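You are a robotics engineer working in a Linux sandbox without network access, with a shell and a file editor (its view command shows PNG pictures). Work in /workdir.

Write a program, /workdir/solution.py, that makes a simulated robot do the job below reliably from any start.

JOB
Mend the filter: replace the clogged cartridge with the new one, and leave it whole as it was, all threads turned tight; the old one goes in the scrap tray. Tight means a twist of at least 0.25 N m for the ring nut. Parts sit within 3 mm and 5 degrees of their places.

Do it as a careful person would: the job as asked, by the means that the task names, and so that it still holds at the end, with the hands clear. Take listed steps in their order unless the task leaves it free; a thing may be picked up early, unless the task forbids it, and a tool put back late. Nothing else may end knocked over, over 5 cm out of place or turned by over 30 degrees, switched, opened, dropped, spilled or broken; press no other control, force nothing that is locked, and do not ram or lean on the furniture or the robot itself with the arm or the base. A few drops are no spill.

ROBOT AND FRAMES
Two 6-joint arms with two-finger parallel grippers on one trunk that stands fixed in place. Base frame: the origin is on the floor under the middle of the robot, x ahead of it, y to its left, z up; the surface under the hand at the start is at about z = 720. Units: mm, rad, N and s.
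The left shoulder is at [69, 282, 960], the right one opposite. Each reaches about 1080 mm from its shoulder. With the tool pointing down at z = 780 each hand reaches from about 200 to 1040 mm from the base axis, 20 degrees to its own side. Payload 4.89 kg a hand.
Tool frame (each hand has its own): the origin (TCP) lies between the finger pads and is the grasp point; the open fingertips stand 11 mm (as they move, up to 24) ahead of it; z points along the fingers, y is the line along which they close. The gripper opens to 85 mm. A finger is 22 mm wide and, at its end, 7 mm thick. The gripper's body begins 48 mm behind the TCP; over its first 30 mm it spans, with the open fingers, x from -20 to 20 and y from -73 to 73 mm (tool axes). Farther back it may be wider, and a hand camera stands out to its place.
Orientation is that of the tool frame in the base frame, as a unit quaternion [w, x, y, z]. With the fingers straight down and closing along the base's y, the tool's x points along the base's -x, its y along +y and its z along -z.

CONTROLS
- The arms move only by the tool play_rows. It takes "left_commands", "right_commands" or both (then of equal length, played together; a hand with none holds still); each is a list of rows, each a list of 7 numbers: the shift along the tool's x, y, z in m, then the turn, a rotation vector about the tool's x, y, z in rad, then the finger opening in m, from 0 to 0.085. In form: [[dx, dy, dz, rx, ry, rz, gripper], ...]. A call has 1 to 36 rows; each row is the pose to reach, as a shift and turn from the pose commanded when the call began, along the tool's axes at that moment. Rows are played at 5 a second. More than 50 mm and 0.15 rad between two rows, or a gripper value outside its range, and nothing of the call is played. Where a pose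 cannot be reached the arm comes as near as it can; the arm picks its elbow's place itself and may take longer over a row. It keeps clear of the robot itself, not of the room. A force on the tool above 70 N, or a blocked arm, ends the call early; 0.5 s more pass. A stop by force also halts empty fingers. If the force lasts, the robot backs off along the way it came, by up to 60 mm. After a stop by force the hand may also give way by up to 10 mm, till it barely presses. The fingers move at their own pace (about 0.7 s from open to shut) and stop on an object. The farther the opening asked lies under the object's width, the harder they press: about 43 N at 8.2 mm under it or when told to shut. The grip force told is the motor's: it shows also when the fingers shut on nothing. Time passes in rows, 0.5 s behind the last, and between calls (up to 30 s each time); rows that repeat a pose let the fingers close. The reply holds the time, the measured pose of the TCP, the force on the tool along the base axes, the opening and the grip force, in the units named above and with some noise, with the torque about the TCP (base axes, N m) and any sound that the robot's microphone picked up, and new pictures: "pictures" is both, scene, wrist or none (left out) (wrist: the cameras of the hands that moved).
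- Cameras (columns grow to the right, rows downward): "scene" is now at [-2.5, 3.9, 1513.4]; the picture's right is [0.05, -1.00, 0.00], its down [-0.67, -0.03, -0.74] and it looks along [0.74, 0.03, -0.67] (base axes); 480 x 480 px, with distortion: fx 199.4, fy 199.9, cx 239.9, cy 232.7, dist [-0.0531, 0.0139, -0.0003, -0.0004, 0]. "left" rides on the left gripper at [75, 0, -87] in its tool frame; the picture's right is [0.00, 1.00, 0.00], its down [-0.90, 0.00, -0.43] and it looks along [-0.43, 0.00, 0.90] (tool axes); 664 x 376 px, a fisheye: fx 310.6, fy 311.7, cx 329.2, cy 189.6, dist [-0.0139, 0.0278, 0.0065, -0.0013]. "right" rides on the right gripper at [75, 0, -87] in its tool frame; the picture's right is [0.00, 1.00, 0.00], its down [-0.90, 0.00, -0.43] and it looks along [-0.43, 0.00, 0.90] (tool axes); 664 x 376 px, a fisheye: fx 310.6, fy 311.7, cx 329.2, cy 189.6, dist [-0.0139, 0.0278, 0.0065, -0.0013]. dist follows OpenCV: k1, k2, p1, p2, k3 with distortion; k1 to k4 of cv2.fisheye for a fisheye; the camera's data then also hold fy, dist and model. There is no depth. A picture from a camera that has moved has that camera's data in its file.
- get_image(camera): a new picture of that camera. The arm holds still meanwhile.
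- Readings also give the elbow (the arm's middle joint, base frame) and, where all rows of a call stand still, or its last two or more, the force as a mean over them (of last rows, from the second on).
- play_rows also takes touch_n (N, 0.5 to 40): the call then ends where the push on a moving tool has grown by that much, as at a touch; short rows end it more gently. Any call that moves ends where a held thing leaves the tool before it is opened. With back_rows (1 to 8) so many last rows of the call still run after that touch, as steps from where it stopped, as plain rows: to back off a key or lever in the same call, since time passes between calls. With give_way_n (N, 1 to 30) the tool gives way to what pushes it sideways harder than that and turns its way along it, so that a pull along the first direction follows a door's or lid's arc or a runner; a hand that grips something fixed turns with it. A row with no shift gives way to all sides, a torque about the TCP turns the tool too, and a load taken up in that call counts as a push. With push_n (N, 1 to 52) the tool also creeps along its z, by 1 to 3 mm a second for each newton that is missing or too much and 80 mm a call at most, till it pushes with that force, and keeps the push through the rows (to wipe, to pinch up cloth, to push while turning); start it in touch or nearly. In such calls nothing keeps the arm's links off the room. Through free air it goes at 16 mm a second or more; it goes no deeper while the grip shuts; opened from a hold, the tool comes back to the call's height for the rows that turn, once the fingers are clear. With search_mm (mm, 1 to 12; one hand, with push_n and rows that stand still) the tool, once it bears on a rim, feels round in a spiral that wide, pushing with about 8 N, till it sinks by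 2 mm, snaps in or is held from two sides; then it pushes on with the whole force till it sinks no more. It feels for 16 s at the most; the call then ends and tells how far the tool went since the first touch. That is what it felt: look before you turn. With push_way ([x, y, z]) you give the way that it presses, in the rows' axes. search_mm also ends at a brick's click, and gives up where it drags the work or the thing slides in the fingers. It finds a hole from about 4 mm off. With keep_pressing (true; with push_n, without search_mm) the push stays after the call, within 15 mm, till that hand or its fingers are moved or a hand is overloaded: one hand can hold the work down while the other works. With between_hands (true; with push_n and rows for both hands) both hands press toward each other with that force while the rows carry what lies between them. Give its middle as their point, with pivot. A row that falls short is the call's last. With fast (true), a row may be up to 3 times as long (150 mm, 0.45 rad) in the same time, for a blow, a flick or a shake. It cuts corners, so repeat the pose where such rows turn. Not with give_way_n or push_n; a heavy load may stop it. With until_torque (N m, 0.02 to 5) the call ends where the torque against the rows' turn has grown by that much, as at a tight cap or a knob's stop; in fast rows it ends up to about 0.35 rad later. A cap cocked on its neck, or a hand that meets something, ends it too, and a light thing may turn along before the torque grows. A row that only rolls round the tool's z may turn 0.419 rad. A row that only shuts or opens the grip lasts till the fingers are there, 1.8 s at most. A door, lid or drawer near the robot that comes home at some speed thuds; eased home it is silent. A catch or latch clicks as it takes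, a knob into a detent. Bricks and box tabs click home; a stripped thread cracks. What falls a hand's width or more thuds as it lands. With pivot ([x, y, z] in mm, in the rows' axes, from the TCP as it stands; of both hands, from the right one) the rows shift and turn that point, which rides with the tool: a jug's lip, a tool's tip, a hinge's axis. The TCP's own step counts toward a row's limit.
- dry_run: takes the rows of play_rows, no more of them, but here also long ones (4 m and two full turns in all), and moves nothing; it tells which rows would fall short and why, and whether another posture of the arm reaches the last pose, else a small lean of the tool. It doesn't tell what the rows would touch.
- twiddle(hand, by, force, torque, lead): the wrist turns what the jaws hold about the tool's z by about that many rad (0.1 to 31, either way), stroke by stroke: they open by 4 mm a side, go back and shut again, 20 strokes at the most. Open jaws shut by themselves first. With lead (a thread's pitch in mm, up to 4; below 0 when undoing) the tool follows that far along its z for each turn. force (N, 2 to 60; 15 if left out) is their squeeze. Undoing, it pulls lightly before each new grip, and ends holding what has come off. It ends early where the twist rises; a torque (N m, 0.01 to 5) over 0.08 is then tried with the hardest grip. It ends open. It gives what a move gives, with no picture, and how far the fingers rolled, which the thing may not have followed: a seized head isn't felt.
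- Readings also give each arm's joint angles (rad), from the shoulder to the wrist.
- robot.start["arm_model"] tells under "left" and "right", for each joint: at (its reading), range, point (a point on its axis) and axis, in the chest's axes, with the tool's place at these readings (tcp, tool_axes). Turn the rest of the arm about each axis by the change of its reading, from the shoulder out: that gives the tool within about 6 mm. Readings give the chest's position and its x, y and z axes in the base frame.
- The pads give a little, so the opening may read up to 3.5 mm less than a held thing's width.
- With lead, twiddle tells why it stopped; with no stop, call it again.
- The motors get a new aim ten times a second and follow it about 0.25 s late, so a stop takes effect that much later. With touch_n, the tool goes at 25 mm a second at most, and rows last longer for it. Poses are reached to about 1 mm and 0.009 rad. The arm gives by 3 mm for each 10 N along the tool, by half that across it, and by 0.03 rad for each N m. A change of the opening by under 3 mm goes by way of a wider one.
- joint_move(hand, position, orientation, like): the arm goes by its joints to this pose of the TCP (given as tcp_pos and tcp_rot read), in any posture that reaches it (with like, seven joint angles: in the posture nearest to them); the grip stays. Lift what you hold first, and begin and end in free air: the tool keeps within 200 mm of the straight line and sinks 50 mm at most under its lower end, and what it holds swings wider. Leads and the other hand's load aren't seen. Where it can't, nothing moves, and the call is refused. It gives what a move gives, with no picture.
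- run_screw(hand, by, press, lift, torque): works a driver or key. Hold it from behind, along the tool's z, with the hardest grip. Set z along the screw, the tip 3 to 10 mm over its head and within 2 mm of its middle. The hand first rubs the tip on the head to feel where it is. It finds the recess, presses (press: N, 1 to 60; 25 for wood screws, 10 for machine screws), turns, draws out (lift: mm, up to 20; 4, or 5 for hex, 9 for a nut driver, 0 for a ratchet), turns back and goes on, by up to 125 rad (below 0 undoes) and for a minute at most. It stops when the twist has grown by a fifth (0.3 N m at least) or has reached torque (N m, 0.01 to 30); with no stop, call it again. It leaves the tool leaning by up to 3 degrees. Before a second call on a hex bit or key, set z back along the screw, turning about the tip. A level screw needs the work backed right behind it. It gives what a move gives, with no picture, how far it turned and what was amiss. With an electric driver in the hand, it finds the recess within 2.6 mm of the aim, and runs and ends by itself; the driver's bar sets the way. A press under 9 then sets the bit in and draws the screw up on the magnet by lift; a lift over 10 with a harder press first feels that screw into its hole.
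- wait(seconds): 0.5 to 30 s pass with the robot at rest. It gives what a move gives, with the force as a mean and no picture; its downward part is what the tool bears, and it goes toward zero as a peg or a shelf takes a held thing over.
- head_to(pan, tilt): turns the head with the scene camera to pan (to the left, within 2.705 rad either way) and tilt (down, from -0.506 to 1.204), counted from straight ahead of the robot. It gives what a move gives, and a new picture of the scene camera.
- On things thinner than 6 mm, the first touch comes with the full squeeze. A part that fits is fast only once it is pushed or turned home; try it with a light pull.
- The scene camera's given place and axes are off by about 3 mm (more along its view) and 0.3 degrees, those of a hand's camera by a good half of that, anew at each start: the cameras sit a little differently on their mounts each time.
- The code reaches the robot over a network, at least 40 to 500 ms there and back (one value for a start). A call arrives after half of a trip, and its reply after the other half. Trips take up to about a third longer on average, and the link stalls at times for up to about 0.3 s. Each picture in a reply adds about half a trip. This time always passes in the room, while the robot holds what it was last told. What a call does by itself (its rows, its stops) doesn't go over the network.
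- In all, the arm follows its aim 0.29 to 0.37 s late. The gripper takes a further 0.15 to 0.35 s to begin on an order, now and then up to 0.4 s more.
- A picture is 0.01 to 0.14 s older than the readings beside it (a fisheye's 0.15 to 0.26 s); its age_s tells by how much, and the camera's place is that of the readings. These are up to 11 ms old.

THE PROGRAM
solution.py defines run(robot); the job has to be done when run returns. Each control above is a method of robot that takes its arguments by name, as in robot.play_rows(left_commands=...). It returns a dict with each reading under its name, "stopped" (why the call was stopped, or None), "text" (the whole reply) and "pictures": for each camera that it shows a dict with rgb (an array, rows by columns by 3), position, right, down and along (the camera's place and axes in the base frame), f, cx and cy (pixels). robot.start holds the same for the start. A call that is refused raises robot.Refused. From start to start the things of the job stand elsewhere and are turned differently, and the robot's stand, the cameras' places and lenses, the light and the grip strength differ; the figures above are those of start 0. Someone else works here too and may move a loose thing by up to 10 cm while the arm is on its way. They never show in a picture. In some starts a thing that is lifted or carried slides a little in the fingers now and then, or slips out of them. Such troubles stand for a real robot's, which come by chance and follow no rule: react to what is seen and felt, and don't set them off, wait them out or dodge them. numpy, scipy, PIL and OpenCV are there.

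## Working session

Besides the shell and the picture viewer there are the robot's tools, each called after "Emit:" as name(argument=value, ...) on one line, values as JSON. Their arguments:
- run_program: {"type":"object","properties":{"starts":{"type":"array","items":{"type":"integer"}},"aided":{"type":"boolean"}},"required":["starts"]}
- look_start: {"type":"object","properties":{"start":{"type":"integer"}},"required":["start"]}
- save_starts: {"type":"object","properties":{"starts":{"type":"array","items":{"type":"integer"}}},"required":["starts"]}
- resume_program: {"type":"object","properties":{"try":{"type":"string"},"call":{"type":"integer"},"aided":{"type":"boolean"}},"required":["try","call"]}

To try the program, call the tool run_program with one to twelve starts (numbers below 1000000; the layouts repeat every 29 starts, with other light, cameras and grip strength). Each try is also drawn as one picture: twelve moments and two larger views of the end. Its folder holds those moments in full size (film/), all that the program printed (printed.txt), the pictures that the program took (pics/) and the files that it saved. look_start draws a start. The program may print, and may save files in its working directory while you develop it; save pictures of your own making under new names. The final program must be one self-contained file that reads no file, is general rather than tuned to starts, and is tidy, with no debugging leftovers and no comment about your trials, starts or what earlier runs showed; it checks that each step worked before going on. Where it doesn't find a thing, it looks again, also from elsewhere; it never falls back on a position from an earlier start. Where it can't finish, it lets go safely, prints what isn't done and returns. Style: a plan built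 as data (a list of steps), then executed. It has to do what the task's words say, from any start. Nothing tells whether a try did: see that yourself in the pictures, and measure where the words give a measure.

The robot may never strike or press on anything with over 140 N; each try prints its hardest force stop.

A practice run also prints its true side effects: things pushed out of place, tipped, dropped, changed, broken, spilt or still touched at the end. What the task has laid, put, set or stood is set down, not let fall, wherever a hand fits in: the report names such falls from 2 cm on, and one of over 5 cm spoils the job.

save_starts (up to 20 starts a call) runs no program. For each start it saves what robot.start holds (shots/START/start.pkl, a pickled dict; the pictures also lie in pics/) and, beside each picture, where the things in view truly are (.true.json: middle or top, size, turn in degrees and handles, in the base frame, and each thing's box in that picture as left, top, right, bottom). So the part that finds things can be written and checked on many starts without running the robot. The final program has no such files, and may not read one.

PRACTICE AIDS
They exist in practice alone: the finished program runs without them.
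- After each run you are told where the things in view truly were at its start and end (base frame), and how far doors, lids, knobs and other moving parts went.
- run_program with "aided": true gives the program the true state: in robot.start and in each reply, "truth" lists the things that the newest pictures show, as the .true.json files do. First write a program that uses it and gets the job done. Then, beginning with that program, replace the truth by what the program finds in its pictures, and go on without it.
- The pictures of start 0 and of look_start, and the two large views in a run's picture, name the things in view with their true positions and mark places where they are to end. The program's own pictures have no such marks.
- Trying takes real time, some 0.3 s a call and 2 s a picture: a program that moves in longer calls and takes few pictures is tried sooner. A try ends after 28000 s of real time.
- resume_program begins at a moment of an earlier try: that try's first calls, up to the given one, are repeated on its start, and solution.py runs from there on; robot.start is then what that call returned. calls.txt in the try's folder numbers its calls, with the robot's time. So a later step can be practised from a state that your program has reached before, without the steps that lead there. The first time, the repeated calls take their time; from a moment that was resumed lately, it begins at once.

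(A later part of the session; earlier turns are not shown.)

View /workdir/m.png

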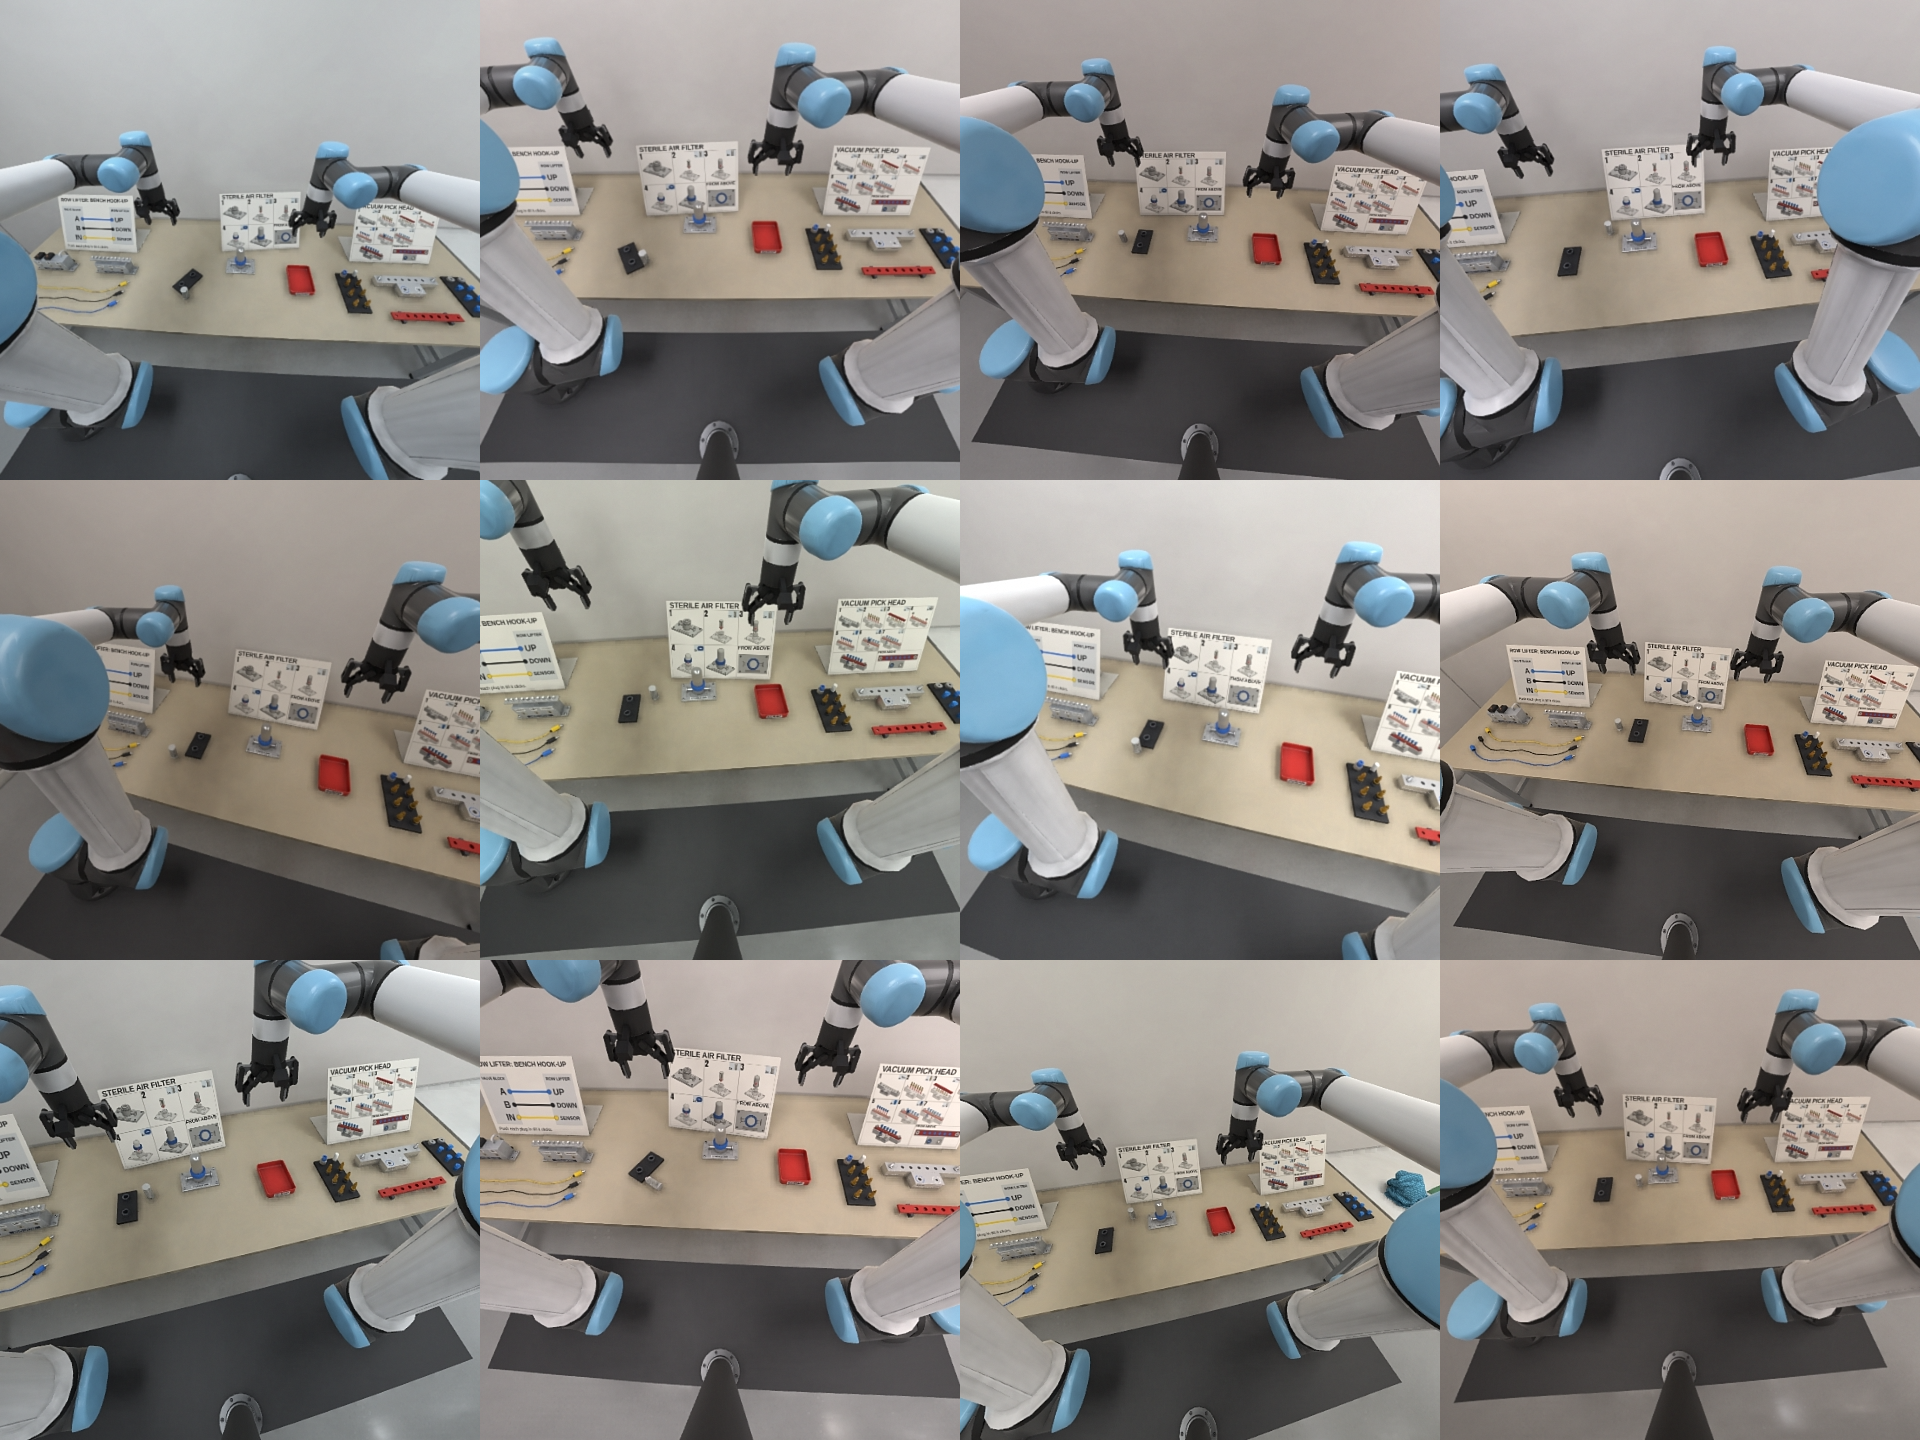

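```bash
cd /workdir; mkdir -p dev; cat > dev/base.py <<'E'
import numpy as np, cv2
from scipy.spatial.transform import Rotation as Rot

DOWN = np.diag([-1.0, 1.0, -1.0])
CAM_POS = np.array([75.0, 0, -87.0])
CAM_TILT = np.arctan2(0.431, 0.9024)

def rotm(q):
    return Rot.from_quat([q[1], q[2], q[3], q[0]]).as_matrix()
def rz(a): return Rot.from_rotvec([0, 0, a]).as_matrix()
def ry(a): return Rot.from_rotvec([0, a, 0]).as_matrix()
def rx(a): return Rot.from_rotvec([a, 0, 0]).as_matrix()

class Hand:
    def __init__(s, robot, side):
        s.robot, s.side = robot, side
        s.take(robot.start)
        s.cp, s.cR = s.p.copy(), s.R.copy()
        s.grip = min(85., s.opening)
    def take(s, r):
        s.r = r
        k = s.side + '_'
        s.p = np.array(r[k+'tcp_pos'], float); s.R = rotm(r[k+'tcp_rot'])
        s.f = np.array(r[k+'force']); s.m = np.array(r[k+'moment'])
        s.opening = r[k+'opening']; s.gf = r[k+'grip_force']; s.q = r[k+'joint angles']
        return r
    def sync(s):
        s.cp, s.cR = s.p.copy(), s.R.copy()
    def log(s, tag=''):
        yaw = np.arctan2(-s.R[1,0], -s.R[0,0])
        print(f"[{s.r['time']:.1f}] {s.side} {tag}: p={np.round(s.p,1)} z={np.round(s.R[:,2],3)} yaw={yaw:.3f} F={s.f} M={s.m} open={s.opening} gf={s.gf} q6={s.q[-1]} stop={s.r['stopped']}")
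    def move(s, p=None, R=None, grip=None, step=40., turn=0.14, hold=1, tag='move', **kw):
        p = s.cp if p is None else np.array(p, float)
        R = s.cR if R is None else R
        if grip is not None: s.grip = grip
        while True:
            d = s.cR.T @ (p - s.cp); w = Rot.from_matrix(s.cR.T @ R).as_rotvec()
            n = max(1, int(np.ceil(max(np.linalg.norm(d)/step, np.linalg.norm(w)/turn))))
            m = min(n, 36-hold)
            rows = [[*(d*i/n/1000), *(w*i/n), s.grip/1000] for i in range(1, m+1)]
            if m == n: rows += [rows[-1]]*hold
            r = s.take(s.robot.play_rows(**{s.side+'_commands': [[float(v) for v in x] for x in rows]}, **kw))
            s.cp = s.cp + s.cR @ d*m/n; s.cR = s.cR @ Rot.from_rotvec(w*m/n).as_matrix()
            if r['stopped'] or 'push_n' in kw or 'give_way_n' in kw: s.sync(); break
            if m == n: break
        s.log(tag)
        return r
    def look(s, target, dist, yaw=0., pitch=0., **kw):
        """camera looks at target from dist; pitch = angle of the view from the vertical (forward +)"""
        R = rz(yaw) @ ry(-(pitch - CAM_TILT)) @ DOWN
        along = R @ np.array([-np.sin(CAM_TILT), 0, np.cos(CAM_TILT)])
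        s.move(np.array(target) - along*dist - R @ CAM_POS, R, **kw)
        return s.robot.get_image(camera=s.side)

def truth(r, name):
    for t in r['truth']:
        if t['name'] == name and 'centre' in t: return t
E
cat > dev/e1.py <<'E'
def run(robot):
    print(robot.start['truth'] if not isinstance(robot.start['truth'],list) else [ (t['name'],t.get('centre'),t.get('size'),t.get('tilt')) for t in robot.start['truth']])
    L = Hand(robot,'left'); Rr = Hand(robot,'right')
    d = np.array(truth(robot.start,'filter dome')['centre'])
    n = np.array(truth(robot.start,'new cartridge')['centre'])
    Rr.move([520,-330,1080])
    r = L.look([790,d[1],830], 330, pitch=0.9)
    print(r.keys(), r['text'])
    L.look([790,d[1]+60,880], 200, pitch=0.9)
    L.look([790,d[1]-60,880], 200, pitch=0.9)
    L.look([d[0],d[1],800], 200, pitch=0.9)
    L.look([d[0],d[1],790], 200, pitch=1.2)
    L.look([d[0],d[1],790], 230, pitch=0.45)
    L.look([d[0],d[1],790], 230, pitch=0.)
    L.look(n, 220, pitch=0.45)
    L.look(n, 170, pitch=0.45)
    L.look(n, 170, pitch=0.9, yaw=-0.8)
E
cat dev/base.py dev/e1.py > solution.py
```

```text
(no output)
```

Emit:
run_program(starts=[2,21], aided=true)

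```text
start 2: the program ran to its end; ended at 33 s after 21 calls; force stops 0; side effects: none; picture: runs/003_start2/film.png
truly, at the start (base frame, mm): filter dome middle [632.0, 35.0, 812.0], turned -90.0 degrees; new cartridge middle [563.0, 387.0, 754.0], turned 131.0 degrees; ring nut middle [632.0, 35.0, 769.0], turned -90.0 degrees; scrap tray top [557.0, -245.0, 724.0], turned -90.0 degrees; scrap tray middle [557.0, -245.0, 735.0], turned -90.0 degrees; cartridge rack middle [567.0, 305.0, 732.0], turned -90.0 degrees; filter leaflet middle [838.0, 154.0, 853.0], turned -86.0 degrees; brass stem middle [532.0, -450.0, 759.0], turned -90.0 degrees; air coupling middle [582.0, -450.0, 757.0], turned -90.0 degrees; brass stem middle [482.0, -450.0, 759.0], turned -90.0 degrees; brass stem middle [432.0, -450.0, 759.0], turned -90.0 degrees; exhaust silencer middle [582.0, -500.0, 758.0], turned -90.0 degrees
truly, at the end (base frame, mm): filter dome middle [632.0, 35.0, 812.0], turned -90.0 degrees; new cartridge middle [563.0, 387.0, 754.0], turned 131.0 degrees; ring nut middle [632.0, 35.0, 769.0], turned -90.0 degrees; scrap tray top [557.0, -245.0, 724.0], turned -90.0 degrees; cartridge rack middle [567.0, 305.0, 732.0], turned -90.0 degrees; yellow lead plug middle [494.0, 569.0, 727.0], turned -146.0 degrees; black hose plug middle [444.0, 569.0, 727.0], turned -146.0 degrees; brass stem middle [532.0, -450.0, 759.0], turned -90.0 degrees; brass stem middle [482.0, -450.0, 759.0], turned -90.0 degrees; air coupling middle [582.0, -450.0, 757.0], turned -90.0 degrees; brass stem middle [432.0, -450.0, 759.0], turned -90.0 degrees; scrap tray middle [557.0, -245.0, 735.0], turned -90.0 degrees; brass stem middle [532.0, -500.0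, 759.0], turned -90.0 degrees; exhaust silencer middle [582.0, -500.0, 758.0], turned -90.0 degrees; brass stem middle [482.0, -500.0, 759.0], turned -90.0 degrees; brass stem middle [432.0, -500.0, 759.0], turned -90.0 degrees
[('filter dome', [632.0, 35.0, 812.0], [45.0, 45.0, 84.0], 0), ('new cartridge', [563.0, 387.0, 754.0], [28.0, 28.0, 69.0], 0), ('ring nut', [632.0, 35.0, 769.0], [56.0, 56.0, 19.0], 0), ('scrap tray', None, [104.0, 144.0], None), ('scrap tray', [557.0, -245.0, 735.0], [110.0, 150.0, 30.0], 0), ('cartridge rack', [567.0, 305.0, 732.0], [70.0, 130.0, 25.0], 0), ('filter leaflet', [838.0, 154.0, 853.0], [420.0, 193.0, 265.0], 0), ('brass stem', [532.0, -450.0, 759.0], [18.0, 18.0, 54.0], 0), ('air coupling', [582.0, -450.0, 757.0], [26.0, 26.0, 39.0], 0), ('brass stem', [482.0, -450.0, 759.0], [18.0, 18.0, 54.0], 0), ('brass stem', [432.0, -450.0, 759.0], [18.0, 18.0, 54.0], 0), ('exhaust silencer', [582.0, -500.0, 758.0], [17.0, 17.0, 48.0], 0)]
[2.1] right move: p=[ 520.3 -328.1 1080.8] z=[ 0.     0.002 -1.   ] yaw=-0.000 F=[ 0.1 -0.1 -0.1] M=[ 0.02  0.02 -0.01] open=85.2 gf=0.0 q6=-0.094 stop=None
[4.9] left move: p=[636.4  35.9 989.4] z=[ 0.444  0.    -0.896] yaw=0.002 F=[1.3 0.  0. ] M=[-0.05  0.01  0.02] open=85.1 gf=0.1 q6=0.422 stop=None
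dict_keys(['stopped', 'text', 'taken', 'truth', 'pictures']) taken
[7.7] left move: p=[738.7  93.6 959.2] z=[ 0.439  0.    -0.899] yaw=0.002 F=[-1.1  0.6 -0.5] M=[ 0.01 -0.04 -0.03] open=85.1 gf=0.0 q6=0.284 stop=None
[10.5] left move: p=[737.4 -27.5 957.5] z=[ 0.44   0.    -0.898] yaw=-0.000 F=[-0.8 -0.2 -0.9] M=[0.02 0.02 0.02] open=85.1 gf=0.0 q6=0.438 stop=None
[13.5] left move: p=[580.9  33.7 879.8] z=[ 0.442  0.    -0.897] yaw=0.002 F=[0.  1.5 0.3] M=[-0.01  0.02  0.03] open=85.1 gf=0.1 q6=0.468 stop=None
[16.1] left move: p=[559.7  35.2 850.8] z=[ 0.683 -0.001 -0.731] yaw=0.004 F=[ 0.  -0.5 -0.4] M=[ 0.   -0.05 -0.03] open=85.1 gf=0.0 q6=0.456 stop=None
[19.4] left move: p=[607.5  34.8 912.3] z=[ 0.01  -0.002 -1.   ] yaw=0.004 F=[ 0.6 -0.7  0.5] M=[-0.01  0.03  0.01] open=85.1 gf=0.0 q6=0.415 stop=None
[22.2] left move: p=[662.6  35.9 909.8] z=[-0.431  0.002 -0.902] yaw=0.000 F=[ 0.  -0.3  0. ] M=[ 0.   -0.03  0.02] open=85.1 gf=0.1 q6=0.302 stop=None
[26.2] left move: p=[542.  387.5 863.9] z=[ 0.004  0.    -1.   ] yaw=0.004 F=[-0.1  0.6 -0.6] M=[-0.02  0.    0.03] open=85.1 gf=0.0 q6=-0.211 stop=None
[28.6] left move: p=[565.7 384.8 819.9] z=[ 0.004  0.    -1.   ] yaw=0.004 F=[0.5 0.3 0.1] M=[ 0.    0.   -0.04] open=85.1 gf=0.0 q6=-0.195 stop=None
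[31.9] left move: p=[543.7 406.9 815.4] z=[ 0.31  -0.317 -0.896] yaw=-0.800 F=[ 0.4 -0.1 -0.4] M=[ 0.04  0.   -0.02] open=85.1 gf=0.1 q6=-1.251 stop=None

start 21: the program ran to its end; ended at 22 s after 21 calls; force stops 0; side effects: none; picture: runs/003_start21/film.png
truly, at the start (base frame, mm): filter dome middle [632.0, 35.0, 812.0], turned -90.0 degrees; new cartridge middle [692.0, 281.0, 734.0], turned 25.0 degrees; ring nut middle [632.0, 35.0, 769.0], turned -90.0 degrees; scrap tray top [557.0, -245.0, 724.0], turned -90.0 degrees; cartridge rack middle [612.0, 344.0, 732.0], turned -57.0 degrees; scrap tray middle [557.0, -245.0, 735.0], turned -90.0 degrees; yellow lead plug middle [494.0, 569.0, 727.0], turned -146.0 degrees; black hose plug middle [444.0, 569.0, 727.0], turned -146.0 degrees; blue hose plug middle [394.0, 569.0, 727.0], turned -146.0 degrees; filter leaflet middle [813.0, 84.0, 853.0], turned -91.0 degrees; brass stem middle [532.0, -450.0, 759.0], turned -90.0 degrees; brass stem middle [482.0, -450.0, 759.0], turned -90.0 degrees
truly, at the end (base frame, mm): filter dome middle [632.0, 35.0, 812.0], turned -90.0 degrees; new cartridge middle [692.0, 281.0, 734.0], turned 25.0 degrees; ring nut middle [632.0, 35.0, 769.0], turned -90.0 degrees; scrap tray top [557.0, -245.0, 724.0], turned -90.0 degrees; cartridge rack middle [612.0, 344.0, 732.0], turned -57.0 degrees; filter leaflet middle [813.0, 84.0, 853.0], turned -91.0 degrees; yellow lead plug middle [494.0, 569.0, 727.0], turned -146.0 degrees; brass stem middle [532.0, -450.0, 759.0], turned -90.0 degrees; brass stem middle [482.0, -450.0, 759.0], turned -90.0 degrees; air coupling middle [582.0, -450.0, 757.0], turned -90.0 degrees; brass stem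 middle [432.0, -450.0, 759.0], turned -90.0 degrees; scrap tray middle [557.0, -245.0, 735.0], turned -90.0 degrees; brass stem middle [532.0, -500.0, 759.0], turned -90.0 degrees; exhaust silencer middle [582.0, -500.0, 758.0], turned -90.0 degrees; brass stem middle [482.0, -500.0, 759.0], turned -90.0 degrees; brass stem middle [432.0, -500.0, 759.0], turned -90.0 degrees
[('filter dome', [632.0, 35.0, 812.0], [45.0, 45.0, 84.0], 0), ('new cartridge', [692.0, 281.0, 734.0], [28.0, 28.0, 69.0], 90), ('ring nut', [632.0, 35.0, 769.0], [56.0, 56.0, 19.0], 0), ('scrap tray', None, [104.0, 144.0], None), ('cartridge rack', [612.0, 344.0, 732.0], [70.0, 130.0, 25.0], 0), ('scrap tray', [557.0, -245.0, 735.0], [110.0, 150.0, 30.0], 0), ('yellow lead plug', [494.0, 569.0, 727.0], [17.0, 15.0, 48.0], 90), ('black hose plug', [444.0, 569.0, 727.0], [17.0, 15.0, 48.0], 90), ('blue hose plug', [394.0, 569.0, 727.0], [17.0, 15.0, 48.0], 90), ('filter leaflet', [813.0, 84.0, 853.0], [420.0, 193.0, 265.0], 0), ('brass stem', [532.0, -450.0, 759.0], [18.0, 18.0, 54.0], 0), ('brass stem', [482.0, -450.0, 759.0], [18.0, 18.0, 54.0], 0)]
[1.7] right move: p=[ 519.2 -331.5 1081.4] z=[ 0.002  0.002 -1.   ] yaw=-0.000 F=[-0.2  0.  -0.1] M=[0.02 0.   0.04] open=85.2 gf=0.0 q6=-0.101 stop=None
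[4.2] left move: p=[636.6  35.1 988.7] z=[ 0.439 -0.001 -0.899] yaw=0.005 F=[ 0.  -0.7  0.1] M=[ 0.03  0.01 -0.01] open=85.4 gf=0.1 q6=0.426 stop=None
dict_keys(['stopped', 'text', 'taken', 'truth', 'pictures']) taken
[6.0] left move: p=[737.8  94.5 959.5] z=[ 0.44  -0.003 -0.898] yaw=0.005 F=[-0.6  0.9  0.1] M=[ 0.    0.01 -0.06] open=85.4 gf=0.0 q6=0.286 stop=None
[7.7] left move: p=[736.6 -24.7 958.5] z=[ 0.44  -0.001 -0.898] yaw=0.005 F=[ 0.6 -0.8  0. ] M=[0.03 0.01 0.02] open=85.4 gf=0.1 q6=0.438 stop=None
[9.7] left move: p=[579.   34.7 880.7] z=[ 0.439 -0.002 -0.899] yaw=0.001 F=[ 0.2  0.1 -0.2] M=[0.03 0.   0.  ] open=85.4 gf=0.1 q6=0.468 stop=None
[11.3] left move: p=[559.   34.8 850.6] z=[ 0.683  0.    -0.731] yaw=-0.000 F=[0.2 1.3 0.1] M=[ 0.02 -0.02  0.01] open=85.4 gf=0.0 q6=0.457 stop=None
[13.6] left move: p=[607.3  34.5 910.3] z=[ 0.002  0.002 -1.   ] yaw=-0.000 F=[0.  0.6 0. ] M=[ 0.01  0.02 -0.02] open=85.4 gf=0.1 q6=0.412 stop=None
[15.4] left move: p=[662.6  34.6 909. ] z=[-0.433  0.002 -0.901] yaw=-0.002 F=[-0.6  1.   0. ] M=[ 0.01 -0.01  0.01] open=85.4 gf=0.0 q6=0.3 stop=None
[17.9] left move: p=[673.5 281.8 847.8] z=[ 0.004  0.002 -1.   ] yaw=-0.002 F=[ 0.4 -0.5  0.3] M=[-0.01 -0.01  0.02] open=85.4 gf=0.0 q6=0.007 stop=None
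[19.3] left move: p=[695.  280.6 802.1] z=[ 0.004  0.004 -1.   ] yaw=-0.002 F=[0.1 0.4 0. ] M=[0.01 0.   0.03] open=85.4 gf=0.0 q6=0.009 stop=None
[21.8] left move: p=[672.9 301.3 795.1] z=[ 0.307 -0.314 -0.898] yaw=-0.802 F=[-0.1  0.4 -0.4] M=[0.   0.   0.01] open=85.4 gf=0.1 q6=-0.923 stop=None
```

```bash
cd /workdir; ls runs/003_start2 runs/003_start2/pics; cat runs/003_start2/calls.txt | cut -c1-200; cat > dev/mont.py <<'E'
import sys
from PIL import Image, ImageDraw
out=sys.argv[1]; cols=int(sys.argv[2]); sc=float(sys.argv[3]); fs=sys.argv[4:]
ims=[Image.open(f).convert('RGB') for f in fs]
w=int(max(i.width for i in ims)*sc); h=int(max(i.height for i in ims)*sc)
W=Image.new('RGB',(w*cols,h*((len(ims)+cols-1)//cols)))
for k,i in enumerate(ims):
    j=i.resize((int(i.width*sc),int(i.height*sc)),Image.LANCZOS)
    ImageDraw.Draw(j).text((3,3),'/'.join(fs[k].split('/')[-3:]),fill=(255,0,255))
    W.paste(j,(w*(k%cols),h*(k//cols)))
W.save(out)
E
python3 dev/mont.py m.png 3 1 $(ls runs/003_start21/pics/*left.png | tail -10 | head -9)
```

```text
runs/003_start2:
calls.txt
film
film.png
pics
printed.txt
solution.py

runs/003_start2/pics:
000_left.json
000_left.png
000_right.json
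000_right.png
000_scene.json
000_scene.png
003_left.json
003_left.png
006_left.json
006_left.png
008_left.json
008_left.png
011_left.json
011_left.png
013_left.json
013_left.png
016_left.json
016_left.png
019_left.json
019_left.png
021_left.json
021_left.png
024_left.json
024_left.png
026_left.json
026_left.png
1 2.1 s play_rows
2 4.9 s play_rows
3 5.4 s get_image
4 7.7 s play_rows
5 8.1 s get_image
6 10.5 s play_rows
7 11.0 s get_image
8 13.5 s play_rows
9 14.0 s get_image
10 16.1 s play_rows
11 16.8 s get_image
12 19.4 s play_rows
13 19.9 s get_image
14 22.2 s play_rows
15 22.7 s get_image
16 26.2 s play_rows
17 26.7 s get_image
18 28.6 s play_rows
19 29.0 s get_image
20 31.9 s play_rows
21 32.4 s get_image
```

View /workdir/m.png

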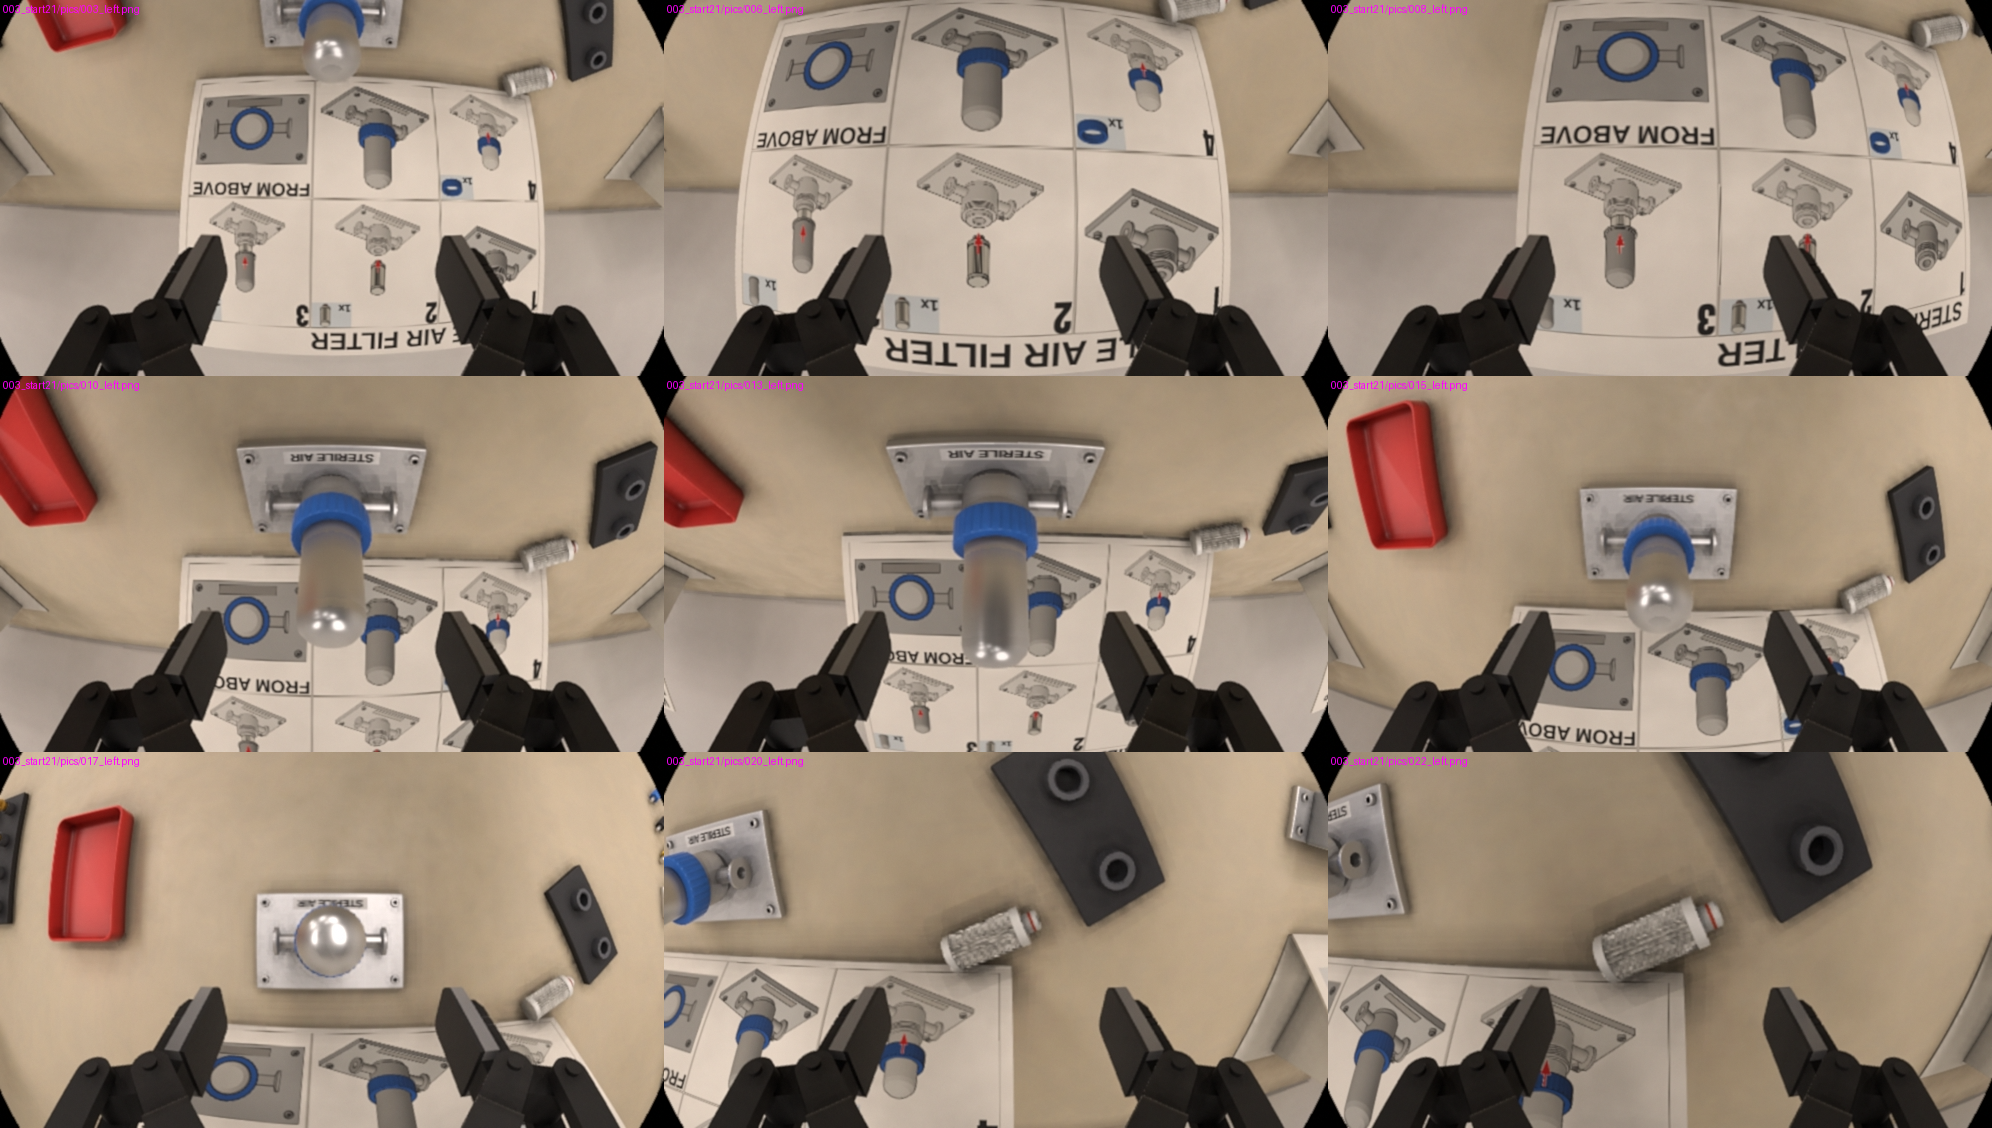

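```bash
cd /workdir; python3 -c "
from PIL import Image
a=Image.open('runs/003_start21/pics/006_left.png').rotate(180).crop((80,20,600,376)).resize((1560,1068),Image.LANCZOS); a.save('m.png')
"
python3 dev/mont.py m2.png 2 1.5 runs/003_start2/pics/{021,024,026,013}_left.png runs/003_start21/pics/{022,024}_left.png; ls runs/003_start21/pics/
```

```text
000_left.json
000_left.png
000_right.json
000_right.png
000_scene.json
000_scene.png
003_left.json
003_left.png
006_left.json
006_left.png
008_left.json
008_left.png
010_left.json
010_left.png
013_left.json
013_left.png
015_left.json
015_left.png
017_left.json
017_left.png
020_left.json
020_left.png
022_left.json
022_left.png
024_left.json
024_left.png
```

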